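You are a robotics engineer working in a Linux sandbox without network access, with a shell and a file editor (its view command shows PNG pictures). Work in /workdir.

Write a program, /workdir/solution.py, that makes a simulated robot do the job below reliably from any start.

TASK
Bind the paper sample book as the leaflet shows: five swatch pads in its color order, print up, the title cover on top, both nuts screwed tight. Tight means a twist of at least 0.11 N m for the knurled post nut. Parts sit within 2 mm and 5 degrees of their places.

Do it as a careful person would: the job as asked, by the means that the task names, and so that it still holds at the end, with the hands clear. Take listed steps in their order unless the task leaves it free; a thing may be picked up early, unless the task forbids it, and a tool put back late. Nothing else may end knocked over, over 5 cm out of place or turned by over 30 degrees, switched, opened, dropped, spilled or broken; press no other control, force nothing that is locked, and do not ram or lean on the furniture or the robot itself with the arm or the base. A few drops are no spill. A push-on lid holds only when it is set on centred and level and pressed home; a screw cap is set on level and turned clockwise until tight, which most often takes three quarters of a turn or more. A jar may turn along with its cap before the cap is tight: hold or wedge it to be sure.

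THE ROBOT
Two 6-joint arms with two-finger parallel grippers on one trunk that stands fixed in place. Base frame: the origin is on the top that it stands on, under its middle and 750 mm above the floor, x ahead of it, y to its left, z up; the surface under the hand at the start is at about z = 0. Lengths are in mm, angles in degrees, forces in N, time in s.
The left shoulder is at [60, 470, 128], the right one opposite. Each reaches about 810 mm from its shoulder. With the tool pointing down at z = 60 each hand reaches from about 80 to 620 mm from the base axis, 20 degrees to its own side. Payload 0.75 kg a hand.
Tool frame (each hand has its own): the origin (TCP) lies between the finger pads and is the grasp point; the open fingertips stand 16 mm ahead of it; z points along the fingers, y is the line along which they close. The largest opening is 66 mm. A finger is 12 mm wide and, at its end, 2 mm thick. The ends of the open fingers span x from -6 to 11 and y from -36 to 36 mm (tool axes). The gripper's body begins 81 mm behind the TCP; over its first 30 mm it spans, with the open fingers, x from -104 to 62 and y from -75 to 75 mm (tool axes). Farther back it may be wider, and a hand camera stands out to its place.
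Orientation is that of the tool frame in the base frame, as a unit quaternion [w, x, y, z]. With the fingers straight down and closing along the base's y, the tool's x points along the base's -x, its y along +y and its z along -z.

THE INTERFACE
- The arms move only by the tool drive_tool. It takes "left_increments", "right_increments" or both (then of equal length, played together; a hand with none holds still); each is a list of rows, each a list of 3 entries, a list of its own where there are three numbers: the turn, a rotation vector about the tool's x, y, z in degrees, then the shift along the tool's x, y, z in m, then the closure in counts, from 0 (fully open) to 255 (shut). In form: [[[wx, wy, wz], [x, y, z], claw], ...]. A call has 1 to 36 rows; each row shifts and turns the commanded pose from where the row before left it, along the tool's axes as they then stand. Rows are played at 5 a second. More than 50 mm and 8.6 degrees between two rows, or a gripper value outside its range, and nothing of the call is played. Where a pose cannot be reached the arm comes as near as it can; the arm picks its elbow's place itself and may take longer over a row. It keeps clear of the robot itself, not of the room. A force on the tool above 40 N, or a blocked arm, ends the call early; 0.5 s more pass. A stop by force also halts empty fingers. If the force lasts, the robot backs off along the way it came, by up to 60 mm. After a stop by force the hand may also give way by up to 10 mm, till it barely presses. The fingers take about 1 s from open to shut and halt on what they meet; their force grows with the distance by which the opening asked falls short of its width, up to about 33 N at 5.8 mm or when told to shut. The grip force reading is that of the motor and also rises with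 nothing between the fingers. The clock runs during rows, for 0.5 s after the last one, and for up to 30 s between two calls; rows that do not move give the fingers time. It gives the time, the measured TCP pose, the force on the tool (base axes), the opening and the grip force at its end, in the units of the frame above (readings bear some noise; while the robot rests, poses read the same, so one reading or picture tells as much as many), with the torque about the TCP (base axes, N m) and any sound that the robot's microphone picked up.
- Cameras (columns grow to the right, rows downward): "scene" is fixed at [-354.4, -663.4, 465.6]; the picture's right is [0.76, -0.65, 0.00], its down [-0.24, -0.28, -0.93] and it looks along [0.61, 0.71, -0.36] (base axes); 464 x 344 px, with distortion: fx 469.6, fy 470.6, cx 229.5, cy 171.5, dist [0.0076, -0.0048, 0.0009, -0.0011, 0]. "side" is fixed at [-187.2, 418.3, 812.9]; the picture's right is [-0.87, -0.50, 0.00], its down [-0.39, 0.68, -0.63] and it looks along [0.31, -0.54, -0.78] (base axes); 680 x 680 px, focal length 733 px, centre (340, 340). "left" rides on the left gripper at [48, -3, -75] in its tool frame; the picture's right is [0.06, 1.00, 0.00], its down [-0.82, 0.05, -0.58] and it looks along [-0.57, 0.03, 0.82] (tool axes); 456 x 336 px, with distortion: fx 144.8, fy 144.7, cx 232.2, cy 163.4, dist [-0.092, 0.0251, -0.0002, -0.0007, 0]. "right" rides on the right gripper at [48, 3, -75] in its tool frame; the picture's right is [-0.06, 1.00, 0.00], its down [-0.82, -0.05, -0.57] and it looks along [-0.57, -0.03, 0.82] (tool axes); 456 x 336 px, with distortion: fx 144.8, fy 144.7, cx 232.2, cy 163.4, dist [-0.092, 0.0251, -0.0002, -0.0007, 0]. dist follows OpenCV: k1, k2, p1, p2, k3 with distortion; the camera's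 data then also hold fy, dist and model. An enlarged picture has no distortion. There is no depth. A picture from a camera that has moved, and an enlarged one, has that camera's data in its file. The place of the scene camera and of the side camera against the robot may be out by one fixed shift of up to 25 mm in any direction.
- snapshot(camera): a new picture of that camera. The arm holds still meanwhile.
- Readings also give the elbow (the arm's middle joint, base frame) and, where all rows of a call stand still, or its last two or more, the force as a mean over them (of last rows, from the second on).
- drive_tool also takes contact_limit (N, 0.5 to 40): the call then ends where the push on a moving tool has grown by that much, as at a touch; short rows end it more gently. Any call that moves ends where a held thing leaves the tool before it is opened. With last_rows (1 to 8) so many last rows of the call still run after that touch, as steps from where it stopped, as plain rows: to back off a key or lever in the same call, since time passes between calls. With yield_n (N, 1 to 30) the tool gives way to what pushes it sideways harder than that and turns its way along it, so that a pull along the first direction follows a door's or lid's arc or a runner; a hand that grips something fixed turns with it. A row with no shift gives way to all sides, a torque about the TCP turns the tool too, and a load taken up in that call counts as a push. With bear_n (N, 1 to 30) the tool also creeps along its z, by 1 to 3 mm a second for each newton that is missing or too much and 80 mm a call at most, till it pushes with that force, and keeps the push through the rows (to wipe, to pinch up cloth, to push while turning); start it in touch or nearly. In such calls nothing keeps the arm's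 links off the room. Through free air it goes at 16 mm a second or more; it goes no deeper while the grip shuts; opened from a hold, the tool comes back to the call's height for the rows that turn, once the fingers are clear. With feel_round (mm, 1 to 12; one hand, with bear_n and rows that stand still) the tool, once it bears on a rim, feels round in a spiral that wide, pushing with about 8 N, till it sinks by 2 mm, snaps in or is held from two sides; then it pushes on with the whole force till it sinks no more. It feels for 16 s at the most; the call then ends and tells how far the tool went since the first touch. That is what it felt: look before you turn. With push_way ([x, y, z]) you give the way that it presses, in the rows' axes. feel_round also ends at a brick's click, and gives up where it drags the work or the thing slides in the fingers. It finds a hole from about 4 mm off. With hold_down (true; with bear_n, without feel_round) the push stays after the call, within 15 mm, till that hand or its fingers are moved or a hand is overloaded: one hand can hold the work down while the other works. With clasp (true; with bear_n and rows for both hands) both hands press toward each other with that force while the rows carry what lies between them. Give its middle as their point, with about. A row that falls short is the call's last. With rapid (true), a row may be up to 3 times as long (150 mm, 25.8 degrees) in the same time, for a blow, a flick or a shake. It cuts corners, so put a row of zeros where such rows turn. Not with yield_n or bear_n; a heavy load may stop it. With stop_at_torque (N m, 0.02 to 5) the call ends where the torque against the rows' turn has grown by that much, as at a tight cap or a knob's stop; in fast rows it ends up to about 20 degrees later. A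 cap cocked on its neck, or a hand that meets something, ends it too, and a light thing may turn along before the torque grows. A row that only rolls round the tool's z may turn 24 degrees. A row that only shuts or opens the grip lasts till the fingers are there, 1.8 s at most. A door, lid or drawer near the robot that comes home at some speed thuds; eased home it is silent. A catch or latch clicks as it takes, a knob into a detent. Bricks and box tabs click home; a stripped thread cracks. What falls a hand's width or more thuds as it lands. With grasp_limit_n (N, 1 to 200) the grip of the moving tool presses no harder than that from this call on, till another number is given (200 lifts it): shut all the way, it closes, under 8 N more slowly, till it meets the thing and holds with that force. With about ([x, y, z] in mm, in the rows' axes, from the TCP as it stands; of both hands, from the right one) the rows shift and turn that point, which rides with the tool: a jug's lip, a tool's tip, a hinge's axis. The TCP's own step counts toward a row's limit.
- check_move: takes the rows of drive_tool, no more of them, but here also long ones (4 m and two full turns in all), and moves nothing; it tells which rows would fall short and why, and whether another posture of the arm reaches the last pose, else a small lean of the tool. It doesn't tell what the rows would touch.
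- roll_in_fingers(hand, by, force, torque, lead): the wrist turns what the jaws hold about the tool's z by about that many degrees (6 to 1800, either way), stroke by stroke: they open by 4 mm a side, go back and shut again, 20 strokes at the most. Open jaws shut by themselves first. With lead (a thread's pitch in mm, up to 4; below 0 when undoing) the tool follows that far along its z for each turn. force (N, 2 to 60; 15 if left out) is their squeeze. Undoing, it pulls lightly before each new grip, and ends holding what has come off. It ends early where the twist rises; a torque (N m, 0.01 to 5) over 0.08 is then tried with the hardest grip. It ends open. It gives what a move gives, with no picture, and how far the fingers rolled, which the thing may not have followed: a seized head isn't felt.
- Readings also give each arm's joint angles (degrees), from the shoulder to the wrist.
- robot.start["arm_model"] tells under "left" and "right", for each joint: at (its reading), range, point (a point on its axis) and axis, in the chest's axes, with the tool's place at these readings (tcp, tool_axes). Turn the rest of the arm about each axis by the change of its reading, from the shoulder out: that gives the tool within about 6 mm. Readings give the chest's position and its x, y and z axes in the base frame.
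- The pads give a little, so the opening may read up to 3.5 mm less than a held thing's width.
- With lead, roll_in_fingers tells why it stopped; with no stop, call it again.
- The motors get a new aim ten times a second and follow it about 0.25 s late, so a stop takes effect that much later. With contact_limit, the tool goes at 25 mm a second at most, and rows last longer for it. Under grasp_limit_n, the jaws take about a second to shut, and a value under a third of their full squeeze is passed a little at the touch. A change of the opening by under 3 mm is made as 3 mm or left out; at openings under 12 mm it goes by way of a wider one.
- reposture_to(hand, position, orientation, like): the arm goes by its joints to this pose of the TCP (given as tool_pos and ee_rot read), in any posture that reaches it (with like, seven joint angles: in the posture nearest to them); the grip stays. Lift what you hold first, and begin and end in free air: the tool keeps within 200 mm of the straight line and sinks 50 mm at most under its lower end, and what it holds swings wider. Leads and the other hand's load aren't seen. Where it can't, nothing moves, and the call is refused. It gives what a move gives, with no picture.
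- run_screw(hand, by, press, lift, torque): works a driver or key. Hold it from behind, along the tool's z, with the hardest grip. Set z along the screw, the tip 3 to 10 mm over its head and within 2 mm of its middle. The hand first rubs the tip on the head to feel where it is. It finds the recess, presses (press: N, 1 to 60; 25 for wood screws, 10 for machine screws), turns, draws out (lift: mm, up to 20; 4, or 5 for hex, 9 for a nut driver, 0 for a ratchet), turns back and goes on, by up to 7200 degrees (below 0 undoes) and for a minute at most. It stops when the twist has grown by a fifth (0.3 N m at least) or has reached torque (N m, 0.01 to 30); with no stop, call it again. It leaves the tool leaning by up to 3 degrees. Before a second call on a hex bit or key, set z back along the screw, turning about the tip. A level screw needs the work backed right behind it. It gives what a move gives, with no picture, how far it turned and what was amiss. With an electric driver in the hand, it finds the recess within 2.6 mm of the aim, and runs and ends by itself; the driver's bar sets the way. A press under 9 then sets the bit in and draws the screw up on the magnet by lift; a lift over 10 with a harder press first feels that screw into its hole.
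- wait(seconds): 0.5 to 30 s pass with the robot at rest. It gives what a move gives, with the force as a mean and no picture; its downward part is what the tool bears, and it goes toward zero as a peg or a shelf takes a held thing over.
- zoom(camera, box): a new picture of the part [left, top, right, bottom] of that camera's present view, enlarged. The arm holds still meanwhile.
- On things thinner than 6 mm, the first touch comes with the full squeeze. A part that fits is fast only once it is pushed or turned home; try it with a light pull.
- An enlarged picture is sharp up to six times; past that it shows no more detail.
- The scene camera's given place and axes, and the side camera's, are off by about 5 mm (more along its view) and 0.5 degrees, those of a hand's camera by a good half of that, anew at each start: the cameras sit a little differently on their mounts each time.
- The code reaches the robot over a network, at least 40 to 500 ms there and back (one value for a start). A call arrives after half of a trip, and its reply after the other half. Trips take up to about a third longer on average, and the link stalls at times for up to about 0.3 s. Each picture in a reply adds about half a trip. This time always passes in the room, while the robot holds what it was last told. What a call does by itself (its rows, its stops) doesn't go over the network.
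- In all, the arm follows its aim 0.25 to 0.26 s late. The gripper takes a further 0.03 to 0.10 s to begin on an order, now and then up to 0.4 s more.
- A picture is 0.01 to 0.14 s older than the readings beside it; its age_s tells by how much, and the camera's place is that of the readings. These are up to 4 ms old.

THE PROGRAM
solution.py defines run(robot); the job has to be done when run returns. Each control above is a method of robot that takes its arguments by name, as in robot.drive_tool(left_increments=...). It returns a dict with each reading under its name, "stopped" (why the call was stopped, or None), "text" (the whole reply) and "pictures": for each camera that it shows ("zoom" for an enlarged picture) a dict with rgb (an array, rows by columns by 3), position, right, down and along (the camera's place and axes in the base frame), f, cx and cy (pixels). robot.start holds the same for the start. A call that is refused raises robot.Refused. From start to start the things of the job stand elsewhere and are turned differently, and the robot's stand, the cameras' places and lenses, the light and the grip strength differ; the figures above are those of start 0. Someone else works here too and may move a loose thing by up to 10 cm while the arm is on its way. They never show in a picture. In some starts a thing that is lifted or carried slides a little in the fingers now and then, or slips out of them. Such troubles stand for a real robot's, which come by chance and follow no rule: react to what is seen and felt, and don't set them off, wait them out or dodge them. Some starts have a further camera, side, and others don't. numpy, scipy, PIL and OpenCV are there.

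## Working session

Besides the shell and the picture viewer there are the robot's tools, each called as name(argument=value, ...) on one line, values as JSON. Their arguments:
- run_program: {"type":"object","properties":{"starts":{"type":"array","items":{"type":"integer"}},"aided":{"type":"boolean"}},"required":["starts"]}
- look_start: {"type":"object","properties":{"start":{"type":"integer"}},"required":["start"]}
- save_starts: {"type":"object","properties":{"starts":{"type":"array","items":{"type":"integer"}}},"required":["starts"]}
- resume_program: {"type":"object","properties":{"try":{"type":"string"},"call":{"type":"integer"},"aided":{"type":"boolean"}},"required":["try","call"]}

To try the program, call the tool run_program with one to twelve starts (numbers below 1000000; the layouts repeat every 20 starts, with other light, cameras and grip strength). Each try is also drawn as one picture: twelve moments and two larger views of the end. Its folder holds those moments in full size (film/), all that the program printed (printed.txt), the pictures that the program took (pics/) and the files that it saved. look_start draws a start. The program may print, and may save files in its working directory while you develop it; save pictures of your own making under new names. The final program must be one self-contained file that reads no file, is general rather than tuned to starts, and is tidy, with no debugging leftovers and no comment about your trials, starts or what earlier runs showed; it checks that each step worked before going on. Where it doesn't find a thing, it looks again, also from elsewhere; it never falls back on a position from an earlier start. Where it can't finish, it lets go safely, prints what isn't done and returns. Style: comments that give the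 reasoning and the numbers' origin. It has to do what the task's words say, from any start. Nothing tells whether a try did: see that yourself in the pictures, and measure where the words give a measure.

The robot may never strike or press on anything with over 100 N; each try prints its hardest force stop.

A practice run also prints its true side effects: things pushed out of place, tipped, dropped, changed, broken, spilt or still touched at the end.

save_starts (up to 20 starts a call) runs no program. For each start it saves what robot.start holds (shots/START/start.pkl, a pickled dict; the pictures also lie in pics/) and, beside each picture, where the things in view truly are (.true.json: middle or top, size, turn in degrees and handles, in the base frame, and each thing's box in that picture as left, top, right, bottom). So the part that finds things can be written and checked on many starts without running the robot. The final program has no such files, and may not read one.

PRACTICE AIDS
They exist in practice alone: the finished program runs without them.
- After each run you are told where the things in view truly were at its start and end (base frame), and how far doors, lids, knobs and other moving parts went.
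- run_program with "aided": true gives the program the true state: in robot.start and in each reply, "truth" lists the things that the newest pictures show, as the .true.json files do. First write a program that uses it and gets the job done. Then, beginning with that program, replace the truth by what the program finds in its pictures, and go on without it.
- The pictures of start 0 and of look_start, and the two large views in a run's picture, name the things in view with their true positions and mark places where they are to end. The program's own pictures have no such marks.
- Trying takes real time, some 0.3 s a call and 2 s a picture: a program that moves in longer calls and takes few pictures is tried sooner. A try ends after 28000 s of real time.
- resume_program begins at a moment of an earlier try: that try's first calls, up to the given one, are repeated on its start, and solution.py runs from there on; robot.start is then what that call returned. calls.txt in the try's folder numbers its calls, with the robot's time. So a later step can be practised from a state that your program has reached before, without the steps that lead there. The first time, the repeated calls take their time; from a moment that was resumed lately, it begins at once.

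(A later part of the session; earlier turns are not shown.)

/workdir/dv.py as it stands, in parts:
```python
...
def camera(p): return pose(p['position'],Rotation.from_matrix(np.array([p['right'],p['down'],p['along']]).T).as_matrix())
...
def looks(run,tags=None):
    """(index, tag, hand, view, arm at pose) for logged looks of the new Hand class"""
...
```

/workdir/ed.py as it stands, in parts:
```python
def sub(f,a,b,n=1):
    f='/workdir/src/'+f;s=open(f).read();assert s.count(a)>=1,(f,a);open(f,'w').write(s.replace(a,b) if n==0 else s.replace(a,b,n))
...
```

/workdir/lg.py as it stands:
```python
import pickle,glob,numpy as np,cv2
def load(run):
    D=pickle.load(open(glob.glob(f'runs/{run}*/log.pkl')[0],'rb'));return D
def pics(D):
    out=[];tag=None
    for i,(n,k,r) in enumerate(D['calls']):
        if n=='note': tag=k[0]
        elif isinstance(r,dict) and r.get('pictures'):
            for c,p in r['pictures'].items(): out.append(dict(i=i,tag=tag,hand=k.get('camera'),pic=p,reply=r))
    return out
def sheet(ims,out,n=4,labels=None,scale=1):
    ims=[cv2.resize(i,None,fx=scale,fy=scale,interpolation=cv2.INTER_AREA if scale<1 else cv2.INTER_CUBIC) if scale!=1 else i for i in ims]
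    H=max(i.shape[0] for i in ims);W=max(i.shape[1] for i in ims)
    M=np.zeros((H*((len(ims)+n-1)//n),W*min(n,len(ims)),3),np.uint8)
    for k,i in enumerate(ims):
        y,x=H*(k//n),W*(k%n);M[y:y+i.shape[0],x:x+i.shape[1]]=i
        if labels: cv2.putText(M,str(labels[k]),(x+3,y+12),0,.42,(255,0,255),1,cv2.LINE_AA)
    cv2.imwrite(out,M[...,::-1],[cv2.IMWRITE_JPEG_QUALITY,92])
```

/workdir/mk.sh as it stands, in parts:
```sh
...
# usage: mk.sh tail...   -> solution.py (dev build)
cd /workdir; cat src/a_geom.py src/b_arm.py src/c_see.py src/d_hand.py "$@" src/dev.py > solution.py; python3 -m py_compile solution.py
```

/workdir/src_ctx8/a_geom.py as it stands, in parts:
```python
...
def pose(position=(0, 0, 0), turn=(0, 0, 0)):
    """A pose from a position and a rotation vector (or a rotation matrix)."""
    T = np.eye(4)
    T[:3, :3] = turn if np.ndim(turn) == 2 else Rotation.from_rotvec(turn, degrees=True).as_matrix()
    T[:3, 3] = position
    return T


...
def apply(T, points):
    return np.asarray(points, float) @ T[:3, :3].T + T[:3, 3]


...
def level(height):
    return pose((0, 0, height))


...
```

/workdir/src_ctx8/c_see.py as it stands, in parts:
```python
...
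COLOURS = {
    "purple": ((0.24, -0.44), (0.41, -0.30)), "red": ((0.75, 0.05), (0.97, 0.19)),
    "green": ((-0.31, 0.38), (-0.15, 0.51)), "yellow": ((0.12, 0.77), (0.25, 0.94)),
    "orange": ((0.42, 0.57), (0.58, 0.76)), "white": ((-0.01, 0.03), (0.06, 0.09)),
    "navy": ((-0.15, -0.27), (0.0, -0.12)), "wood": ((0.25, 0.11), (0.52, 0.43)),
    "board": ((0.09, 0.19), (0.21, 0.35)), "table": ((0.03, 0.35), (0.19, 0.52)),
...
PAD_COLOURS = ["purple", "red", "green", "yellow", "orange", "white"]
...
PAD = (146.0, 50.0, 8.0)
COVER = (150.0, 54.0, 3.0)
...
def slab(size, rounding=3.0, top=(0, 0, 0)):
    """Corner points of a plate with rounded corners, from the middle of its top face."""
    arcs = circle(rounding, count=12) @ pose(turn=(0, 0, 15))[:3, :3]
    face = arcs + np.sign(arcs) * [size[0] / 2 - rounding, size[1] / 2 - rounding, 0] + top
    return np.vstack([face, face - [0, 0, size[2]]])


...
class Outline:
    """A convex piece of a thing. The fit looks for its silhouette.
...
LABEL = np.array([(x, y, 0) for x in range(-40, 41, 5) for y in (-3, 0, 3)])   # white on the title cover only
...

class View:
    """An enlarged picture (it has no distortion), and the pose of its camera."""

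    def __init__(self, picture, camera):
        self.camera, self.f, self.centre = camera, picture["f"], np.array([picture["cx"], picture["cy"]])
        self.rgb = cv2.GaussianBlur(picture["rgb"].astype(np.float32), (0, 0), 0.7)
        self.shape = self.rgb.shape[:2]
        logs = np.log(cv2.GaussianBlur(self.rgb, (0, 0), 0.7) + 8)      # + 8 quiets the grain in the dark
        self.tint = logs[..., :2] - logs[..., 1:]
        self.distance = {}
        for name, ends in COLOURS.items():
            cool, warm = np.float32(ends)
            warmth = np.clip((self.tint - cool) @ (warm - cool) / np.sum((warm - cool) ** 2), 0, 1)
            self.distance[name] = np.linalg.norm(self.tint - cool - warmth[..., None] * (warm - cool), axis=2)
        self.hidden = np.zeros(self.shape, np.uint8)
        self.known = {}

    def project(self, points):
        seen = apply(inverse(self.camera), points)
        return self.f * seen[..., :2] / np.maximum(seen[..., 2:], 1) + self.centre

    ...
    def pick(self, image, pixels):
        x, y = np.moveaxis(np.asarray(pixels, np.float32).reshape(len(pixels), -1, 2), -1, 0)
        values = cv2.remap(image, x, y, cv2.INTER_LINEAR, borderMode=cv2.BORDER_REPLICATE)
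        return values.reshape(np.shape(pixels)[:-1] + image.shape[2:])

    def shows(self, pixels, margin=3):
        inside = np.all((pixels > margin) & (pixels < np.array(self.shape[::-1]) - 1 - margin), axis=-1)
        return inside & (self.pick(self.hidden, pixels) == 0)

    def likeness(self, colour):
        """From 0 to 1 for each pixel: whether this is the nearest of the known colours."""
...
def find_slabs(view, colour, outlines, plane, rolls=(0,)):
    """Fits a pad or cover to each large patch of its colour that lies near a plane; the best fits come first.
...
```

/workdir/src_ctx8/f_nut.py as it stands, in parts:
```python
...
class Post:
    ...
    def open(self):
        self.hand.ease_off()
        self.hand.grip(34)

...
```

run_program(starts=[452,473,414,418,441,503,506,508,511,513,515,517], aided=true)

```text
start 452: the program ran to its end; ended at 122 s after 60 calls; force stops 0; side effects: none; picture: runs/043_start452/film.png
truly, at the start (base frame, mm): purple swatch pad middle [372.0, 240.0, 24.0], turned -87.0 degrees; green swatch pad middle [202.0, 231.0, 24.0], turned -87.0 degrees; yellow swatch pad middle [228.0, -219.0, 24.0], turned -87.0 degrees; orange swatch pad middle [398.0, -209.0, 24.0], turned 93.0 degrees; red swatch pad middle [287.0, 236.0, 24.0], turned 93.0 degrees; title cover middle [385.0, 16.0, 21.0], turned -87.0 degrees; knurled post nut middle [171.0, 22.0, 19.0], turned -84.0 degrees; knurled post nut middle [155.0, -41.0, 9.0], turned 92.0 degrees; back cover middle [275.0, 10.0, 38.0], turned -87.0 degrees; sample book board middle [300.0, 11.0, 10.0], turned -87.0 degrees; white swatch pad middle [313.0, -214.0, 24.0], turned -87.0 degrees; leaflet middle [577.0, 38.0, 133.0], turned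 -83.0 degrees; tied bouquet middle [563.0, 672.0, 221.0], turned -90.0 degrees
truly, at the end (base frame, mm): purple swatch pad middle [372.0, 240.0, 24.0], turned -87.0 degrees; green swatch pad middle [202.0, 231.0, 24.0], turned -87.0 degrees; yellow swatch pad middle [228.0, -219.0, 24.0], turned -87.0 degrees; orange swatch pad middle [398.0, -209.0, 24.0], turned 93.0 degrees; red swatch pad middle [287.0, 236.0, 24.0], turned 93.0 degrees; title cover middle [385.0, 16.0, 21.0], turned -87.0 degrees; knurled post nut middle [171.0, 22.0, 19.0], turned -84.0 degrees; knurled post nut middle [155.0, -41.0, 9.0], turned 92.0 degrees; sample book board middle [300.0, 11.0, 10.0], turned -87.0 degrees; back cover middle [275.0, 10.0, 38.0], turned -87.0 degrees; leaflet middle [577.0, 38.0, 133.0], turned -83.0 degrees; white swatch pad middle [313.0, -214.0, 24.0], turned -87.0 degrees

start 473: the program ran to its end; ended at 122 s after 64 calls; force stops 0; side effects: none; picture: runs/043_start473/film.png
truly, at the start (base frame, mm): purple swatch pad middle [372.0, 190.0, 24.0], turned -87.0 degrees; green swatch pad middle [202.0, 181.0, 24.0], turned -87.0 degrees; yellow swatch pad middle [228.0, -269.0, 24.0], turned -87.0 degrees; orange swatch pad middle [398.0, -259.0, 24.0], turned 93.0 degrees; red swatch pad middle [287.0, 186.0, 24.0], turned 93.0 degrees; title cover middle [385.0, -34.0, 21.0], turned -87.0 degrees; knurled post nut middle [178.0, -42.0, 19.0], turned -49.0 degrees; knurled post nut middle [110.0, -163.0, 7.0], turned 77.0 degrees; white swatch pad middle [313.0, -264.0, 24.0], turned -87.0 degrees; back cover middle [275.0, -40.0, 38.0], turned -87.0 degrees; sample book board middle [300.0, -39.0, 10.0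], turned -87.0 degrees; leaflet middle [577.0, -6.0, 133.0], turned -89.0 degrees; tied bouquet middle [563.0, 622.0, 221.0], turned -90.0 degrees
truly, at the end (base frame, mm): purple swatch pad middle [372.0, 190.0, 24.0], turned -87.0 degrees; green swatch pad middle [202.0, 181.0, 24.0], turned -87.0 degrees; yellow swatch pad middle [228.0, -269.0, 24.0], turned -87.0 degrees; orange swatch pad middle [398.0, -259.0, 24.0], turned 93.0 degrees; red swatch pad middle [287.0, 186.0, 24.0], turned 93.0 degrees; title cover middle [385.0, -34.0, 21.0], turned -87.0 degrees; knurled post nut middle [178.0, -42.0, 19.0], turned -49.0 degrees; knurled post nut middle [110.0, -163.0, 7.0], turned 77.0 degrees; sample book board middle [300.0, -39.0, 10.0], turned -87.0 degrees; back cover middle [275.0, -40.0, 38.0], turned -87.0 degrees; leaflet middle [577.0, -6.0, 133.0], turned -89.0 degrees; white swatch pad middle [313.0, -264.0, 24.0], turned -87.0 degrees

start 414: the program ran to its end; ended at 129 s after 65 calls; force stops 0; side effects: none; picture: runs/043_start414/film.png
truly, at the start (base frame, mm): purple swatch pad middle [372.0, 240.0, 24.0], turned -87.0 degrees; green swatch pad middle [202.0, 231.0, 24.0], turned -87.0 degrees; yellow swatch pad middle [228.0, -219.0, 24.0], turned -87.0 degrees; orange swatch pad middle [398.0, -209.0, 24.0], turned 93.0 degrees; red swatch pad middle [287.0, 236.0, 24.0], turned 93.0 degrees; title cover middle [385.0, 16.0, 21.0], turned -87.0 degrees; knurled post nut middle [148.0, -96.0, 7.0], turned -20.0 degrees; knurled post nut middle [189.0, -100.0, 19.0], turned -2.0 degrees; white swatch pad middle [313.0, -214.0, 24.0], turned -87.0 degrees; back cover middle [275.0, 10.0, 38.0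], turned -87.0 degrees; sample book board middle [300.0, 11.0, 10.0], turned -87.0 degrees; leaflet middle [582.0, 42.0, 133.0], turned -90.0 degrees
truly, at the end (base frame, mm): purple swatch pad middle [372.0, 240.0, 24.0], turned -87.0 degrees; green swatch pad middle [202.0, 231.0, 24.0], turned -87.0 degrees; yellow swatch pad middle [228.0, -219.0, 24.0], turned -87.0 degrees; orange swatch pad middle [398.0, -209.0, 24.0], turned 93.0 degrees; red swatch pad middle [287.0, 236.0, 24.0], turned 93.0 degrees; title cover middle [385.0, 16.0, 21.0], turned -87.0 degrees; knurled post nut middle [148.0, -96.0, 7.0], turned -20.0 degrees; knurled post nut middle [189.0, -100.0, 19.0], turned -2.0 degrees; back cover middle [275.0, 10.0, 38.0], turned -87.0 degrees; sample book board middle [300.0, 11.0, 10.0], turned -87.0 degrees; white swatch pad middle [313.0, -214.0, 24.0], turned -87.0 degrees; leaflet middle [582.0, 42.0, 133.0], turned -90.0 degrees
the title cover is not where it was seen
the title cover is not where it was seen

start 418: the program ran to its end; ended at 111 s after 60 calls; force stops 0; side effects: none; picture: runs/043_start418/film.png
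truly, at the start (base frame, mm): purple swatch pad middle [322.0, 190.0, 24.0], turned -87.0 degrees; green swatch pad middle [152.0, 181.0, 24.0], turned -87.0 degrees; yellow swatch pad middle [178.0, -269.0, 24.0], turned -87.0 degrees; orange swatch pad middle [348.0, -259.0, 24.0], turned 93.0 degrees; red swatch pad middle [237.0, 186.0, 24.0], turned 93.0 degrees; title cover middle [335.0, -34.0, 21.0], turned -87.0 degrees; knurled post nut middle [148.0, -156.0, 19.0], turned 141.0 degrees; knurled post nut middle [85.0, -65.0, 7.0], turned 96.0 degrees; white swatch pad middle [263.0, -264.0, 24.0], turned -87.0 degrees; sample book board middle [250.0, -39.0, 10.0], turned -87.0 degrees; back cover middle [225.0, -40.0, 38.0], turned -87.0 degrees; leaflet middle [542.0, -71.0, 133.0], turned -85.0 degrees
truly, at the end (base frame, mm): purple swatch pad middle [322.0, 190.0, 24.0], turned -87.0 degrees; green swatch pad middle [152.0, 181.0, 24.0], turned -87.0 degrees; yellow swatch pad middle [178.0, -269.0, 24.0], turned -87.0 degrees; orange swatch pad middle [348.0, -259.0, 24.0], turned 93.0 degrees; red swatch pad middle [237.0, 186.0, 24.0], turned 93.0 degrees; title cover middle [335.0, -34.0, 21.0], turned -87.0 degrees; knurled post nut middle [148.0, -156.0, 19.0], turned 141.0 degrees; knurled post nut middle [85.0, -65.0, 7.0], turned 96.0 degrees; sample book board middle [250.0, -39.0, 10.0], turned -87.0 degrees; back cover middle [225.0, -40.0, 38.0], turned -87.0 degrees; leaflet middle [542.0, -71.0, 133.0], turned -85.0 degrees; white swatch pad middle [263.0, -264.0, 24.0], turned -87.0 degrees

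start 441: the program ran to its end; ended at 121 s after 71 calls; force stops 0; side effects: none; picture: runs/043_start441/film.png
truly, at the start (base frame, mm): purple swatch pad middle [372.0, 241.0, 24.0], turned -87.0 degrees; green swatch pad middle [202.0, 231.0, 24.0], turned -87.0 degrees; yellow swatch pad middle [228.0, -219.0, 24.0], turned -87.0 degrees; orange swatch pad middle [398.0, -209.0, 24.0], turned 93.0 degrees; red swatch pad middle [287.0, 236.0, 24.0], turned 93.0 degrees; title cover middle [385.0, 16.0, 21.0], turned -87.0 degrees; knurled post nut middle [138.0, 66.0, 7.0], turned 7.0 degrees; knurled post nut middle [187.0, 7.0, 19.0], turned 41.0 degrees; back cover middle [275.0, 10.0, 38.0], turned -87.0 degrees; sample book board middle [300.0, 11.0, 10.0], turned -87.0 degrees; white swatch pad middle [313.0, -214.0, 24.0], turned -87.0 degrees; leaflet middle [606.0, 36.0, 133.0], turned -79.0 degrees
truly, at the end (base frame, mm): purple swatch pad middle [372.0, 241.0, 24.0], turned -87.0 degrees; green swatch pad middle [202.0, 231.0, 24.0], turned -87.0 degrees; yellow swatch pad middle [228.0, -219.0, 24.0], turned -87.0 degrees; orange swatch pad middle [398.0, -209.0, 24.0], turned 93.0 degrees; red swatch pad middle [287.0, 236.0, 24.0], turned 93.0 degrees; title cover middle [385.0, 16.0, 21.0], turned -87.0 degrees; knurled post nut middle [138.0, 66.0, 7.0], turned 7.0 degrees; knurled post nut middle [187.0, 7.0, 19.0], turned 41.0 degrees; back cover middle [275.0, 10.0, 38.0], turned -87.0 degrees; sample book board middle [300.0, 11.0, 10.0], turned -87.0 degrees; white swatch pad middle [313.0, -214.0, 24.0], turned -87.0 degrees; leaflet middle [606.0, 36.0, 133.0], turned -79.0 degrees
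the title cover is not where it was seen

start 503: the program ran to its end; ended at 118 s after 64 calls; force stops 0; side effects: none; picture: runs/043_start503/film.png
truly, at the start (base frame, mm): purple swatch pad middle [322.0, 241.0, 24.0], turned -87.0 degrees; green swatch pad middle [152.0, 231.0, 24.0], turned -87.0 degrees; yellow swatch pad middle [178.0, -219.0, 24.0], turned -87.0 degrees; orange swatch pad middle [348.0, -209.0, 24.0], turned 93.0 degrees; red swatch pad middle [237.0, 236.0, 24.0], turned 93.0 degrees; title cover middle [335.0, 16.0, 21.0], turned -87.0 degrees; knurled post nut middle [137.0, 15.0, 19.0], turned 63.0 degrees; knurled post nut middle [99.0, -87.0, 7.0], turned 170.0 degrees; back cover middle [225.0, 10.0, 38.0], turned -87.0 degrees; sample book board middle [250.0, 11.0, 10.0], turned -87.0 degrees; white swatch pad middle [263.0, -214.0, 24.0], turned -87.0 degrees; leaflet middle [545.0, 53.0, 133.0], turned -81.0 degrees
truly, at the end (base frame, mm): purple swatch pad middle [322.0, 241.0, 24.0], turned -87.0 degrees; green swatch pad middle [152.0, 231.0, 24.0], turned -87.0 degrees; yellow swatch pad middle [178.0, -219.0, 24.0], turned -87.0 degrees; orange swatch pad middle [348.0, -209.0, 24.0], turned 93.0 degrees; red swatch pad middle [237.0, 236.0, 24.0], turned 93.0 degrees; title cover middle [335.0, 16.0, 21.0], turned -87.0 degrees; knurled post nut middle [137.0, 15.0, 19.0], turned 63.0 degrees; knurled post nut middle [99.0, -87.0, 7.0], turned 170.0 degrees; sample book board middle [250.0, 11.0, 10.0], turned -87.0 degrees; back cover middle [225.0, 10.0, 38.0], turned -87.0 degrees; leaflet middle [545.0, 53.0, 133.0], turned -81.0 degrees; white swatch pad middle [263.0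, -214.0, 24.0], turned -87.0 degrees

start 506: the program ran to its end; ended at 91 s after 51 calls; force stops 0; side effects: none; picture: runs/043_start506/film.png
truly, at the start (base frame, mm): purple swatch pad middle [322.0, 190.0, 24.0], turned -87.0 degrees; green swatch pad middle [152.0, 181.0, 24.0], turned -87.0 degrees; yellow swatch pad middle [178.0, -269.0, 24.0], turned -87.0 degrees; orange swatch pad middle [348.0, -259.0, 24.0], turned 93.0 degrees; red swatch pad middle [237.0, 186.0, 24.0], turned 93.0 degrees; title cover middle [335.0, -34.0, 21.0], turned -87.0 degrees; knurled post nut middle [109.0, -140.0, 9.0], turned -102.0 degrees; knurled post nut middle [103.0, -80.0, 7.0], turned -18.0 degrees; leaflet middle [538.0, 66.0, 133.0], turned -86.0 degrees; white swatch pad middle [263.0, -264.0, 24.0], turned -87.0 degrees; sample book board middle [250.0, -39.0, 10.0], turned -87.0 degrees; back cover middle [225.0, -40.0, 38.0], turned -87.0 degrees
truly, at the end (base frame, mm): purple swatch pad middle [322.0, 190.0, 24.0], turned -87.0 degrees; green swatch pad middle [152.0, 181.0, 24.0], turned -87.0 degrees; yellow swatch pad middle [178.0, -269.0, 24.0], turned -87.0 degrees; orange swatch pad middle [348.0, -259.0, 24.0], turned 93.0 degrees; red swatch pad middle [237.0, 186.0, 24.0], turned 93.0 degrees; title cover middle [335.0, -34.0, 21.0], turned -87.0 degrees; knurled post nut middle [109.0, -140.0, 9.0], turned -102.0 degrees; knurled post nut middle [103.0, -80.0, 7.0], turned -18.0 degrees; back cover middle [225.0, -40.0, 38.0], turned -87.0 degrees; sample book board middle [250.0, -39.0, 10.0], turned -87.0 degrees; white swatch pad middle [263.0, -264.0, 24.0], turned -87.0 degrees; leaflet middle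 [538.0, 66.0, 133.0], turned -86.0 degrees
the right arm cannot reach [529.  -3. 115.]
the left arm cannot reach [529.   2. 115.]

start 508: the program ran to its end; ended at 143 s after 66 calls; force stops 0; side effects: none; picture: runs/043_start508/film.png
truly, at the start (base frame, mm): purple swatch pad middle [372.0, 240.0, 24.0], turned -87.0 degrees; green swatch pad middle [202.0, 231.0, 24.0], turned -87.0 degrees; yellow swatch pad middle [228.0, -219.0, 24.0], turned -87.0 degrees; orange swatch pad middle [398.0, -209.0, 24.0], turned 93.0 degrees; red swatch pad middle [287.0, 236.0, 24.0], turned 93.0 degrees; title cover middle [385.0, 16.0, 21.0], turned -87.0 degrees; knurled post nut middle [135.0, -31.0, 7.0], turned -180.0 degrees; knurled post nut middle [110.0, -98.0, 7.0], turned -148.0 degrees; back cover middle [275.0, 10.0, 38.0], turned -87.0 degrees; sample book board middle [300.0, 11.0, 10.0], turned -87.0 degrees; white swatch pad middle [313.0, -214.0, 24.0], turned -87.0 degrees; leaflet middle [595.0, -52.0, 133.0], turned -85.0 degrees
truly, at the end (base frame, mm): purple swatch pad middle [372.0, 240.0, 24.0], turned -87.0 degrees; green swatch pad middle [202.0, 231.0, 24.0], turned -87.0 degrees; yellow swatch pad middle [228.0, -219.0, 24.0], turned -87.0 degrees; orange swatch pad middle [398.0, -209.0, 24.0], turned 93.0 degrees; red swatch pad middle [287.0, 236.0, 24.0], turned 93.0 degrees; title cover middle [385.0, 16.0, 21.0], turned -87.0 degrees; knurled post nut middle [135.0, -31.0, 7.0], turned -180.0 degrees; knurled post nut middle [110.0, -98.0, 7.0], turned -148.0 degrees; sample book board middle [300.0, 11.0, 10.0], turned -87.0 degrees; back cover middle [275.0, 10.0, 38.0], turned -87.0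 degrees; leaflet middle [595.0, -52.0, 133.0], turned -85.0 degrees; white swatch pad middle [313.0, -214.0, 24.0], turned -87.0 degrees

start 511: the program ran to its end; ended at 110 s after 61 calls; force stops 0; side effects: none; picture: runs/043_start511/film.png
truly, at the start (base frame, mm): purple swatch pad middle [322.0, 190.0, 24.0], turned -87.0 degrees; green swatch pad middle [152.0, 181.0, 24.0], turned -87.0 degrees; yellow swatch pad middle [178.0, -269.0, 24.0], turned -87.0 degrees; orange swatch pad middle [348.0, -259.0, 24.0], turned 93.0 degrees; red swatch pad middle [237.0, 186.0, 24.0], turned 93.0 degrees; title cover middle [335.0, -34.0, 21.0], turned -87.0 degrees; knurled post nut middle [139.0, -20.0, 19.0], turned -104.0 degrees; knurled post nut middle [85.0, -100.0, 7.0], turned -51.0 degrees; leaflet middle [520.0, -94.0, 133.0], turned -91.0 degrees; white swatch pad middle [263.0, -264.0, 24.0], turned -87.0 degrees; back cover middle [225.0, -40.0, 38.0], turned -87.0 degrees; sample book board middle [250.0, -39.0, 10.0], turned -87.0 degrees
truly, at the end (base frame, mm): purple swatch pad middle [322.0, 190.0, 24.0], turned -87.0 degrees; green swatch pad middle [152.0, 181.0, 24.0], turned -87.0 degrees; yellow swatch pad middle [178.0, -269.0, 24.0], turned -87.0 degrees; orange swatch pad middle [348.0, -259.0, 24.0], turned 93.0 degrees; red swatch pad middle [237.0, 186.0, 24.0], turned 93.0 degrees; title cover middle [335.0, -34.0, 21.0], turned -87.0 degrees; knurled post nut middle [139.0, -20.0, 19.0], turned -104.0 degrees; knurled post nut middle [85.0, -100.0, 7.0], turned -51.0 degrees; sample book board middle [250.0, -39.0, 10.0], turned -87.0 degrees; back cover middle [225.0, -40.0, 38.0],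 turned -87.0 degrees; leaflet middle [520.0, -94.0, 133.0], turned -91.0 degrees; white swatch pad middle [263.0, -264.0, 24.0], turned -87.0 degrees

start 513: the program ran to its end; ended at 108 s after 66 calls; force stops 0; side effects: none; picture: runs/043_start513/film.png
truly, at the start (base frame, mm): purple swatch pad middle [372.0, 190.0, 24.0], turned -87.0 degrees; green swatch pad middle [202.0, 181.0, 24.0], turned -87.0 degrees; yellow swatch pad middle [228.0, -269.0, 24.0], turned -87.0 degrees; orange swatch pad middle [398.0, -259.0, 24.0], turned 93.0 degrees; red swatch pad middle [287.0, 186.0, 24.0], turned 93.0 degrees; title cover middle [385.0, -34.0, 21.0], turned -87.0 degrees; knurled post nut middle [178.0, -42.0, 19.0], turned -49.0 degrees; knurled post nut middle [110.0, -163.0, 7.0], turned 77.0 degrees; white swatch pad middle [313.0, -264.0, 24.0], turned -87.0 degrees; back cover middle [275.0, -40.0, 38.0], turned -87.0 degrees; sample book board middle [300.0, -39.0, 10.0], turned -87.0 degrees; leaflet middle [577.0, -6.0, 133.0], turned -89.0 degrees
truly, at the end (base frame, mm): purple swatch pad middle [372.0, 190.0, 24.0], turned -87.0 degrees; green swatch pad middle [202.0, 181.0, 24.0], turned -87.0 degrees; yellow swatch pad middle [228.0, -269.0, 24.0], turned -87.0 degrees; orange swatch pad middle [398.0, -259.0, 24.0], turned 93.0 degrees; red swatch pad middle [287.0, 186.0, 24.0], turned 93.0 degrees; title cover middle [385.0, -34.0, 21.0], turned -87.0 degrees; knurled post nut middle [178.0, -42.0, 19.0], turned -49.0 degrees; knurled post nut middle [110.0, -163.0, 7.0], turned 77.0 degrees; sample book board middle [300.0, -39.0, 10.0], turned -87.0 degrees; back cover middle [275.0, -40.0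, 38.0], turned -87.0 degrees; leaflet middle [577.0, -6.0, 133.0], turned -89.0 degrees; white swatch pad middle [313.0, -264.0, 24.0], turned -87.0 degrees

start 515: the program ran to its end; ended at 157 s after 72 calls; force stops 0; side effects: none; picture: runs/043_start515/film.png
truly, at the start (base frame, mm): purple swatch pad middle [322.0, 190.0, 24.0], turned -87.0 degrees; green swatch pad middle [152.0, 181.0, 24.0], turned -87.0 degrees; yellow swatch pad middle [178.0, -269.0, 24.0], turned -87.0 degrees; orange swatch pad middle [348.0, -259.0, 24.0], turned 93.0 degrees; red swatch pad middle [237.0, 186.0, 24.0], turned 93.0 degrees; title cover middle [335.0, -34.0, 21.0], turned -87.0 degrees; knurled post nut middle [108.0, -162.0, 7.0], turned 45.0 degrees; knurled post nut middle [89.0, -40.0, 7.0], turned -19.0 degrees; white swatch pad middle [263.0, -264.0, 24.0], turned -87.0 degrees; sample book board middle [250.0, -39.0, 10.0], turned -87.0 degrees; back cover middle [225.0, -40.0, 38.0], turned -87.0 degrees; leaflet middle [553.0, -56.0, 133.0], turned -96.0 degrees
truly, at the end (base frame, mm): purple swatch pad middle [322.0, 190.0, 24.0], turned -87.0 degrees; green swatch pad middle [152.0, 181.0, 24.0], turned -87.0 degrees; yellow swatch pad middle [178.0, -269.0, 24.0], turned -87.0 degrees; orange swatch pad middle [348.0, -259.0, 24.0], turned 93.0 degrees; red swatch pad middle [237.0, 186.0, 24.0], turned 93.0 degrees; title cover middle [335.0, -34.0, 21.0], turned -87.0 degrees; knurled post nut middle [108.0, -162.0, 7.0], turned 45.0 degrees; knurled post nut middle [89.0, -40.0, 7.0], turned -19.0 degrees; sample book board middle [250.0, -39.0, 10.0], turned -87.0 degrees; back cover middle [225.0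, -40.0, 38.0], turned -87.0 degrees; white swatch pad middle [263.0, -264.0, 24.0], turned -87.0 degrees; leaflet middle [553.0, -56.0, 133.0], turned -96.0 degrees

start 517: the program ran to its end; ended at 108 s after 66 calls; force stops 0; side effects: none; picture: runs/043_start517/film.png
truly, at the start (base frame, mm): purple swatch pad middle [322.0, 190.0, 24.0], turned -87.0 degrees; green swatch pad middle [152.0, 181.0, 24.0], turned -87.0 degrees; yellow swatch pad middle [178.0, -269.0, 24.0], turned -87.0 degrees; orange swatch pad middle [348.0, -259.0, 24.0], turned 93.0 degrees; red swatch pad middle [237.0, 186.0, 24.0], turned 93.0 degrees; title cover middle [335.0, -34.0, 21.0], turned -87.0 degrees; knurled post nut middle [97.0, -175.0, 7.0], turned 81.0 degrees; knurled post nut middle [57.0, -136.0, 7.0], turned -169.0 degrees; white swatch pad middle [263.0, -264.0, 24.0], turned -87.0 degrees; leaflet middle [528.0, -107.0, 133.0], turned -91.0 degrees; sample book board middle [250.0, -39.0, 10.0], turned -87.0 degrees; back cover middle [225.0, -40.0, 38.0], turned -87.0 degrees
truly, at the end (base frame, mm): purple swatch pad middle [322.0, 190.0, 24.0], turned -87.0 degrees; green swatch pad middle [152.0, 181.0, 24.0], turned -87.0 degrees; yellow swatch pad middle [178.0, -269.0, 24.0], turned -87.0 degrees; orange swatch pad middle [348.0, -259.0, 24.0], turned 93.0 degrees; red swatch pad middle [237.0, 186.0, 24.0], turned 93.0 degrees; title cover middle [335.0, -34.0, 21.0], turned -87.0 degrees; knurled post nut middle [97.0, -175.0, 7.0], turned 81.0 degrees; knurled post nut middle [57.0, -136.0, 7.0], turned -169.0 degrees; sample book board middle [250.0, -39.0, 10.0], turned -87.0 degrees; back cover middle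 [225.0, -40.0, 38.0], turned -87.0 degrees; leaflet middle [528.0, -107.0, 133.0], turned -91.0 degrees; white swatch pad middle [263.0, -264.0, 24.0], turned -87.0 degrees
```

```bash
cd /workdir; for d in runs/043*; do echo $d $(grep -h seen $d/trace.txt | sed 's/True/1/g;s/False/0/g') $(grep -h " top " $d/trace.txt | awk '{print $3}'); grep -h "book \[" $d/trace.txt | cut -c8-70; done; cat > t46.py <<'E'
from dv import *
ims=[];lab=[]
for run in ('043_start414','043_start441','043_start452'):
    L=looks(run,('part','search'))
    keys=[i for i,o in L.items() if o['tag']=='part']
    ks=[i for i,o in L.items() if o['tag']=='search']
    for i in (ks[1:3] if '452' in run else [keys[0],keys[-1]]):
        v=L[i]['v'];ims+= [L[i]['pic']['rgb'],np.uint8(np.dstack([v.likeness('white'),v.likeness('board'),v.likeness('navy')])*255)];lab+=[run[-3:]+' %d '%i+L[i]['hand'],'']
sheet(ims,'v/t1.jpg',4,lab)
E
python3 t46.py; grep part runs/043_start414/trace.txt runs/043_start441/trace.txt
```

```text
runs/043_start414 39 seen [0, 1] [0, 0, 0, 0, 0, 0] 0.71 0.74
book [ 0.05 -0.17  0.77  0.    0.    0.05] [ 1.15 -0.69]
book [-0.36  0.32  0.64  0.    0.    0.25] [ 1.81 -0.62]
runs/043_start418 39 seen [1, 1] [0, 1, 0, 0, 1, 1] 0.66 0.72
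book [ 0.34 -0.46  0.61  0.    0.    0.1 ] [-2.45 -0.09]
book [-0.59  0.13  0.43  0.    0.    0.11] [-1.29  0.2 ]
runs/043_start441 39 seen [0, 0] [0, 0, 0, 0, 1, 0] 0.74 0.58
book [-0.   -0.67  0.93  0.    0.    0.06] [-3.88  1.14]
book [-3.46  0.25  7.65  0.    0.    0.87] [ 1.22 -4.39]
runs/043_start452 39 seen [0, 0] [0, 0, 0, 0, 0, 0] 0.7 0.73
book [ 0.04 -0.33  0.95  0.    0.    0.06] [ 0.66 -0.12]
book [-0.37  0.32  0.4   0.    0.    0.13] [ 0.99 -0.09]
runs/043_start473 39 seen [0, 0] [0, 0, 0, 0, 0, 0] 0.75 0.73
book [-0.04 -0.67  0.96  0.    0.    0.06] [1.5  1.84]
book [-0.25  0.25  0.49  0.    0.    0.2 ] [0.34 3.76]
runs/043_start503 44 seen [0, 1] [0, 0, 0, 0, 1, 0] 0.73 0.73
book [-0.11 -0.43  0.82  0.    0.    0.11] [ 4.55 -0.33]
book [-0.49  0.13  0.56  0.    0.    0.12] [-0.16 -0.23]
runs/043_start506 39 seen [1, 0] [1, 0, 0, 0, 1, 1] 0.72 0.72
book [ 0.06 -0.47  0.75  0.    0.    0.1 ] [-1.03  2.  ]
book [-0.17  0.2   0.44  0.    0.    0.1 ] [ 0.65 -0.06]
runs/043_start508 39 seen [0, 1] [0, 1, 0, 0, 0, 0] 0.75 0.75
book [-0.04 -0.5   0.86  0.    0.    0.04] [1.03 0.46]
book [-0.23  0.31  0.48  0.    0.    0.13] [0.51 0.82]
runs/043_start511 39 seen [0, 0] [1, 0, 0, 0, 0, 1] 0.71 0.71
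book [-0.02 -0.17  0.67  0.    0.    0.05] [ 2.73 -1.74]
book [-0.38  0.38  0.39  0.    0.    0.06] [2.53 1.55]
runs/043_start513 39 seen [1, 0] [1, 0, 0, 0, 0, 0] 0.75 0.74
book [-0.09 -0.47  0.62  0.    0.    0.06] [1.35 2.14]
book [-0.29  0.15  0.53  0.    0.    0.11] [-0.17  3.7 ]
runs/043_start515 48 seen [0, 0] [0, 0, 1, 0, 1, 1] 0.77 0.72
book [-0.09 -0.64  0.82  0.    0.    0.08] [-6.95 -0.18]
book [-0.11  0.26  0.37  0.    0.    0.19] [ 3.83 -0.19]
runs/043_start517 39 seen [0, 0] [1, 0, 0, 0, 0, 1] 0.73 0.72
book [-0.19 -0.83  0.95  0.    0.    0.04] [ 4.72 -1.73]
book [-0.19  0.24  0.41  0.    0.    0.03] [ 2.13 -1.17]
runs/043_start414/trace.txt:  58   part [  76.48   -7.39   16.47 -121.12  -21.01  125.57] True True 88.71
runs/043_start441/trace.txt:  59   part [ 38.82 -24.94   0.89   0.    -0.     2.17] True True 0.0
runs/043_start441/trace.txt:  65   part [ 0.41 -1.47  0.33 -0.    0.    0.1 ] True True 0.0
runs/043_start441/trace.txt:  85   part [-92.14  41.42  12.05 -23.31   7.3  176.79] True True 15.73
```

View /workdir/v/t1.jpg

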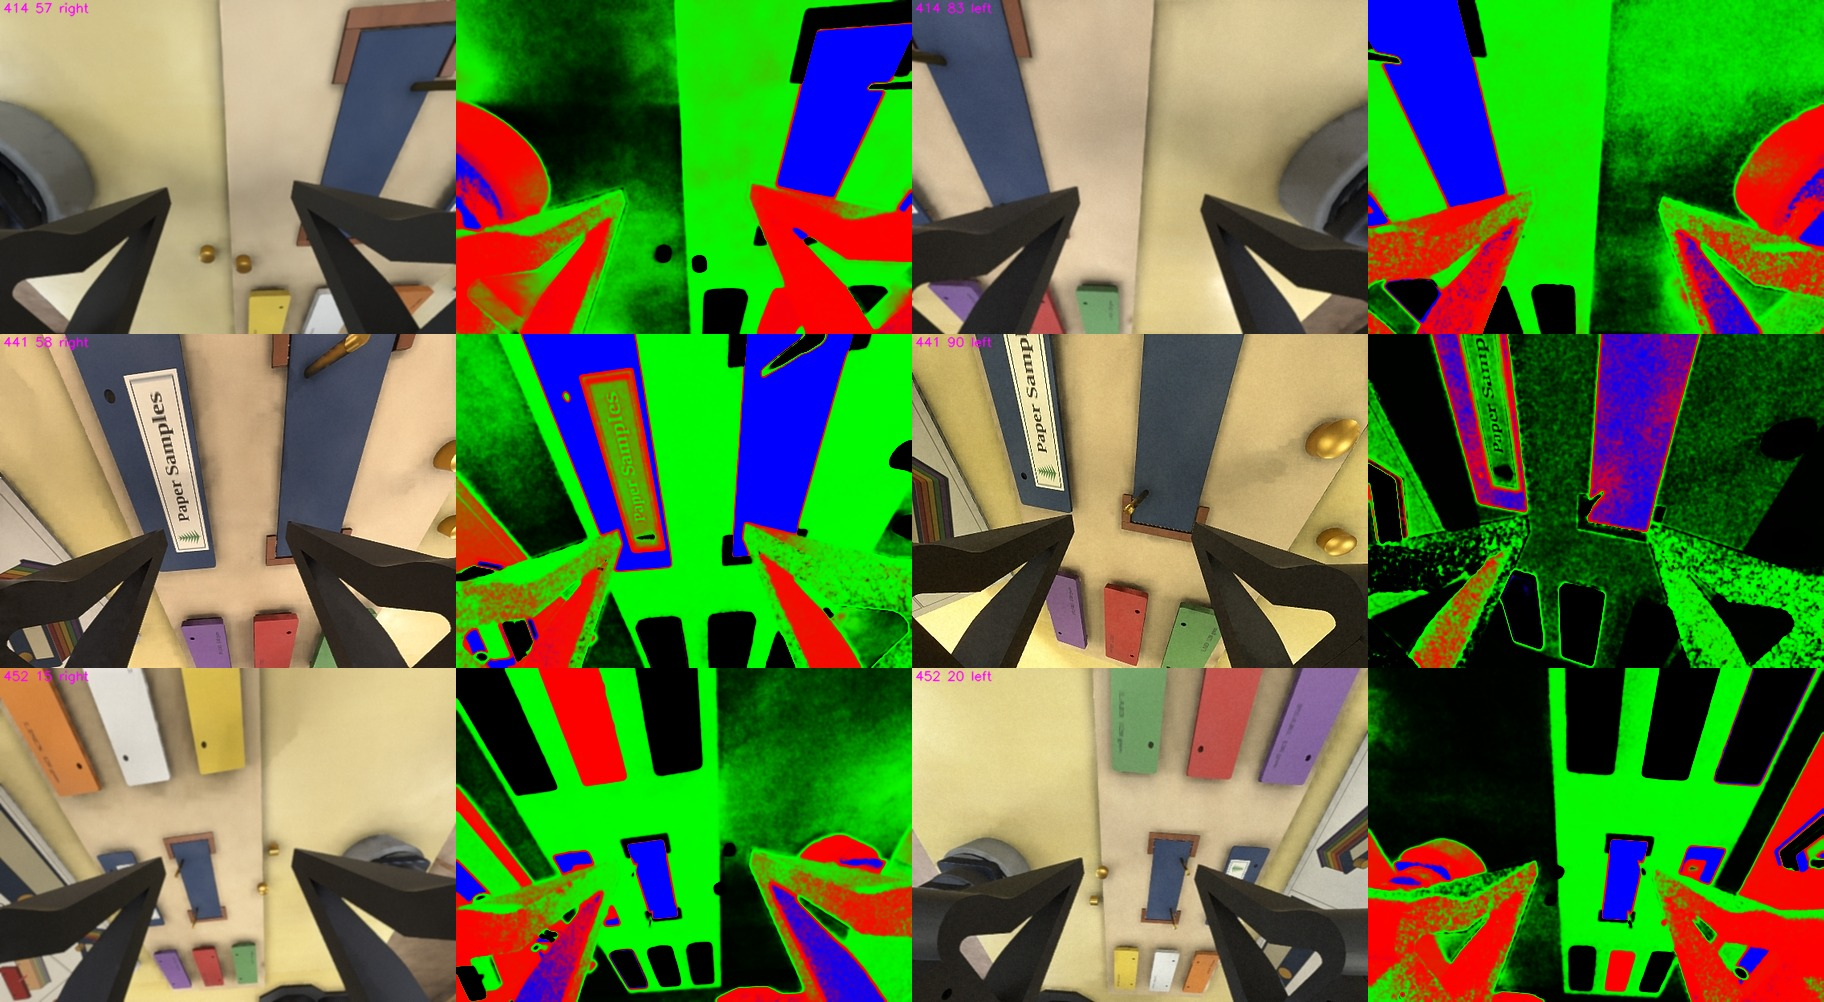

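```bash
cd /workdir; cat > t47.py <<'E'
from dv import *
# tints of the things per camera, from survey+search pictures (true places, refined by a fit)
rows={}
for d in sorted(glob.glob('runs/043*')):
    run=d[5:];D=load(run);L=looks(run,('survey','search','stack'))
    truth={}
    for n,k,r in D['calls']:
        if n=='zoom':
            for t in r['truth']: truth[t['name']]=t
    for i,o in L.items():
        v=o['v']
        if o['at'][2,2]>-0.9: continue
        key=(run[-3:],o['hand'][0])
        for name,t in truth.items():
            c=name.split()[0]
            if c in PAD_COLOURS: T=pose(np.add(t['centre'],[0,0,4]),(0,0,t['yaw']));size=PAD
            elif name=='back cover': c='navy';T=pose((*t['centre'][:2],14.5),(0,0,t['yaw']));size=COVER
            else: continue
            body=[Outline(slab(size),c)]
            fs=[f for f in find_slabs(v,c,body,level(T[2,3])) if np.linalg.norm((f.T-T)[:2,3])<60 and f.share>.7]
            if not fs: continue
            T=fs[0].T
            def add(c,pts):
                px=v.project(apply(T,pts));ok=v.shows(px)
                if ok.sum()>=2: rows.setdefault(key,{}).setdefault(c,[]).append(np.r_[np.median(v.pick(v.tint,px[ok]),axis=0),np.median(v.pick(v.rgb,px[ok]).max(axis=1))/np.median(v.rgb.max(axis=2)[v.hidden==0])])
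            add(c,LABEL)
            if c=='navy':
                add('board',LABEL+[0,50,-2]);add('board',LABEL-[0,50,2])
                if o['tag']=='stack':
                    for e in(-1,1): add('wood',[(80*e,y,.7) for y in range(-25,26,5)])
pickle.dump(rows,open('tints.pkl','wb'))
for k,r in rows.items():
    print(*k,' | '.join('%s %s..%s v%.2f'%(c[:3],np.min(r[c],0)[:2],np.max(r[c],0)[:2],np.max(r[c],0)[2]) for c in ('board','navy','wood') if c in r).replace('  ',' '))
for c in COLOURS:
    a=np.array([x for r in rows.values() for x in r.get(c,[])])
    if len(a): print(c,len(a),a.min(0),np.median(a,0),a.max(0))
E
python3 t47.py
```

```text
414 r boa [0.08 0.16]..[0.09 0.18] v1.18 | nav [-0.18 -0.3 ]..[-0.17 -0.28] v0.56 | woo [0.22 0.19]..[0.38 0.3 ] v0.75
414 l boa [0.1 0.17]..[0.11 0.2 ] v1.14 | nav [-0.16 -0.29]..[-0.15 -0.28] v0.53 | woo [0.29 0.16]..[0.34 0.34] v0.74
418 r boa [0.07 0.18]..[0.11 0.21] v1.22 | nav [-0.15 -0.28]..[-0.14 -0.26] v0.58 | woo [0.28 0.25]..[0.41 0.34] v0.76
418 l boa [0.08 0.15]..[0.11 0.18] v1.17 | nav [-0.15 -0.31]..[-0.13 -0.28] v0.58 | woo [0.3 0.19]..[0.33 0.3 ] v0.78
441 r boa [0.15 0.24]..[0.18 0.26] v1.17 | nav [-0.09 -0.22]..[-0.08 -0.21] v0.48 | woo [0.34 0.28]..[0.47 0.37] v0.71
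441 l boa [0.13 0.38]..[0.14 0.4 ] v1.14 | nav [-0.12 -0.08]..[-0.12 -0.07] v0.42 | woo [0.33 0.37]..[0.47 0.61] v0.75
452 r boa [0.09 0.2 ]..[0.12 0.23] v1.18 | nav [-0.14 -0.25]..[-0.13 -0.23] v0.54 | woo [0.29 0.27]..[0.42 0.35] v0.75
452 l boa [0.08 0.21]..[0.1 0.23] v1.13 | nav [-0.16 -0.26]..[-0.16 -0.24] v0.53 | woo [0.28 0.22]..[0.33 0.35] v0.76
473 r boa [0.08 0.2 ]..[0.13 0.27] v1.19 | nav [-0.11 -0.23]..[-0.09 -0.21] v0.56 | woo [0.3 0.25]..[0.47 0.41] v0.70
473 l boa [0.07 0.22]..[0.12 0.27] v1.21 | nav [-0.12 -0.22]..[-0.11 -0.21] v0.59 | woo [0.3 0.18]..[0.35 0.41] v0.74
503 r boa [0.11 0.19]..[0.13 0.22] v1.17 | nav [-0.14 -0.26]..[-0.13 -0.25] v0.53 | woo [0.26 0.23]..[0.42 0.32] v0.77
503 l boa [0.1 0.22]..[0.12 0.25] v1.12 | nav [-0.15 -0.24]..[-0.14 -0.22] v0.51 | woo [0.28 0.19]..[0.35 0.4 ] v0.78
506 r boa [0.1 0.17]..[0.13 0.19] v1.10 | nav [-0.13 -0.28]..[-0.12 -0.27] v0.51 | woo [0.25 0.19]..[0.41 0.28] v0.81
506 l boa [0.1 0.2]..[0.13 0.22] v1.13 | nav [-0.13 -0.25]..[-0.11 -0.24] v0.52 | woo [0.27 0.14]..[0.38 0.37] v0.79
508 r boa [0.08 0.17]..[0.11 0.19] v1.21 | nav [-0.16 -0.28]..[-0.15 -0.28] v0.57 | woo [0.26 0.2 ]..[0.41 0.31] v0.74
508 l boa [0.09 0.19]..[0.11 0.21] v1.11 | nav [-0.16 -0.27]..[-0.15 -0.26] v0.53 | woo [0.29 0.17]..[0.36 0.38] v0.75
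511 r boa [0.08 0.15]..[0.09 0.18] v1.13 | nav [-0.17 -0.3 ]..[-0.17 -0.29] v0.54 | woo [0.24 0.17]..[0.36 0.24] v0.80
511 l boa [0.1 0.18]..[0.1 0.2] v1.08 | nav [-0.16 -0.28]..[-0.15 -0.26] v0.51 | woo [0.24 0.11]..[0.34 0.35] v0.81
513 r boa [-0.  0.14]..[0.14 0.24] v1.02 | nav [-0.11 -0.23]..[-0.1 -0.22] v0.55 | woo [0.25 0.25]..[0.43 0.35] v0.81
513 l boa [0.1 0.21]..[0.13 0.23] v1.10 | nav [-0.13 -0.25]..[-0.11 -0.24] v0.51 | woo [0.31 0.22]..[0.34 0.37] v0.74
515 r boa [0.1 0.2]..[0.12 0.22] v1.12 | nav [-0.14 -0.26]..[-0.14 -0.25] v0.51 | woo [0.23 0.19]..[0.39 0.29] v0.79
515 l boa [0.11 0.2 ]..[0.13 0.22] v1.11 | nav [-0.14 -0.26]..[-0.13 -0.24] v0.49 | woo [0.25 0.14]..[0.41 0.41] v0.81
517 r boa [0.08 0.17]..[0.09 0.2 ] v1.18 | nav [-0.18 -0.29]..[-0.17 -0.27] v0.55 | woo [0.19 0.16]..[0.36 0.29] v0.80
517 l boa [0.08 0.19]..[0.09 0.22] v1.12 | nav [-0.18 -0.27]..[-0.16 -0.25] v0.53 | woo [0.28 0.18]..[0.33 0.38] v0.76
purple 58 [ 0.23 -0.47  0.6 ] [ 0.27 -0.42  0.76] [ 0.3  -0.24  0.92]
red 76 [0.77 0.01 0.79] [0.81 0.06 0.91] [0.87 0.27 1.05]
green 81 [-0.34  0.34  0.64] [-0.31  0.39  0.79] [-0.24  0.59  0.97]
yellow 71 [0.06 0.72 0.95] [0.13 0.81 1.08] [0.2  1.   1.16]
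orange 41 [0.37 0.56 0.87] [0.44 0.62 1.  ] [0.5  0.83 1.12]
white 60 [-0.02 -0.01  0.82] [0.01 0.02 1.08] [0.07 0.08 1.17]
navy 140 [-0.18 -0.31  0.36] [-0.14 -0.26  0.49] [-0.08 -0.07  0.59]
wood 96 [0.19 0.11 0.6 ] [0.33 0.28 0.71] [0.47 0.61 0.81]
board 272 [-0.    0.14  0.93] [0.1  0.21 1.06] [0.18 0.4  1.22]
```

```bash
cd /workdir; cat ed.py; ls runs/*/log.pkl | wc -l; ls runs/*/log.pkl | cut -d/ -f2 | tr '\n' ' '; ls *.pkl; python3 - <<'E'
from ed import *
sub('src/c_see.py','''"wood": ((0.25, 0.11), (0.52, 0.43)),''','''"wood": ((0.26, 0.16), (0.50, 0.46)),''')
sub('src/c_see.py','''class View:
    """An enlarged picture (it has no distortion), and the pose of its camera."""

    def __init__(self, picture, camera):
        self.camera, self.f, self.centre = camera, picture["f"], np.array([picture["cx"], picture["cy"]])
        self.rgb = cv2.GaussianBlur(picture["rgb"].astype(np.float32), (0, 0), 0.7)
''','''def against(colour, tint):
    """How far tints are from a known colour, and how much sunshine (0 to 1) it takes to come so near."""
    cool, warm = np.float32(COLOURS[colour])
    sunshine = np.clip((tint - cool) @ (warm - cool) / np.sum((warm - cool) ** 2), 0, 1)
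    return np.linalg.norm(tint - cool - sunshine[..., None] * (warm - cool), axis=-1), sunshine


class View:
    """An enlarged picture (it has no distortion), and the pose of its camera."""

    def __init__(self, picture, camera, gains=1):
        self.camera, self.f, self.centre = camera, picture["f"], np.array([picture["cx"], picture["cy"]])
        self.rgb = cv2.GaussianBlur(np.minimum(picture["rgb"] * np.float32(gains), 255), (0, 0), 0.7)
''')
sub('src/c_see.py','''        self.distance = {}
        for name, ends in COLOURS.items():
            cool, warm = np.float32(ends)
            warmth = np.clip((self.tint - cool) @ (warm - cool) / np.sum((warm - cool) ** 2), 0, 1)
            self.distance[name] = np.linalg.norm(self.tint - cool - warmth[..., None] * (warm - cool), axis=2)
''','''        self.distance = {name: against(name, self.tint)[0] for name in COLOURS}
''')
sub('src/c_see.py','''    def project(self, points):
''','''    def white_balance(self):
        """Gains for red, green and blue that undo the camera's colour cast; the picture has to show some pads.

        The best cast brings the most of the known colours into the picture, each with as little sunshine as may be."""
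        steps = np.arange(-0.3, 0.31, 0.02, dtype=np.float32)
        casts = np.stack(np.meshgrid(steps, steps), axis=-1).reshape(-1, 1, 2)
        tints, score = self.tint[::10, ::10][self.hidden[::10, ::10] == 0] - casts, 0
        for name in COLOURS:
            distance, sunshine = against(name, tints)
            score += np.sqrt(np.mean(np.exp(-(distance / 0.05) ** 2) * (1 - 0.3 * sunshine), axis=1))
        red, blue = casts[score.argmax(), 0]
        gains = np.exp([-red, 0, blue])
        return gains / gains.min()      # what is overexposed stays white

    def project(self, points):
''')
E
cat > t48.py <<'E'
from dv import *
import time
ims=[];lab=[]
for d in sorted(glob.glob('runs/0[234]*/log.pkl')):
    run=d.split('/')[1]
    try: L=looks(run,('survey',))
    except Exception as e: continue
    out=[]
    for i,o in L.items():
        t=time.process_time();g=o['v'].white_balance();out.append('%s %s'%(o['hand'][0],np.round([np.log(g[1]/g[0]),np.log(g[2]/g[1])],2)))
    if out: print(run,*out,round(time.process_time()-t,2))
E
python3 t48.py
```

```text
def sub(f,a,b,n=1):
    f='/workdir/src/'+f;s=open(f).read();assert s.count(a)>=1,(f,a);open(f,'w').write(s.replace(a,b) if n==0 else s.replace(a,b,n))
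def cut(f,a,b,new):
    """replace from the start of a up to (not including) b"""
    f='/workdir/src/'+f;s=open(f).read();i=s.index(a);j=s.index(b,i+1) if b else len(s);open(f,'w').write(s[:i]+new+s[j:])
64
004_start0 006_start0 007_start6 008_start101 008_start105 008_start107 008_start110 008_start111 008_start112 008_start116 008_start117 009_start5 010_start101 010_start5 011_start5 012_start5 013_start111 013_start5 014_start111 014_start5 015_start111 016_start111 016_start5 016_start6 019_start2 020_start12 020_start6 023_start213 024_start201 025_start213 025_start215 025_start300 025_start301 025_start304 025_start307 025_start310 026_start301 028_start208 029_start208 030_start213 031_start208 032_start208 033_start201 035_start215 036_start307 037_start307 038_start307 039_start215 040_start204 041_start414 041_start418 042_start441 043_start414 043_start418 043_start441 043_start452 043_start473 043_start503 043_start506 043_start508 043_start511 043_start513 043_start515 043_start517 err.pkl
m2.pkl
tints.pklTraceback (most recent call last):
  File "<stdin>", line 2, in <module>
  File "/workdir/ed.py", line 2, in sub
    f='/workdir/src/'+f;s=open(f).read();assert s.count(a)>=1,(f,a);open(f,'w').write(s.replace(a,b) if n==0 else s.replace(a,b,n))
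                          ~~~~^^^
FileNotFoundError: [Errno 2] No such file or directory: '/workdir/src/src/c_see.py'
Traceback (most recent call last):
  File "/workdir/t48.py", line 10, in <module>
    t=time.process_time();g=o['v'].white_balance();out.append('%s %s'%(o['hand'][0],np.round([np.log(g[1]/g[0]),np.log(g[2]/g[1])],2)))
                            ^^^^^^^^^^^^^^^^^^^^
AttributeError: 'View' object has no attribute 'white_balance'
```

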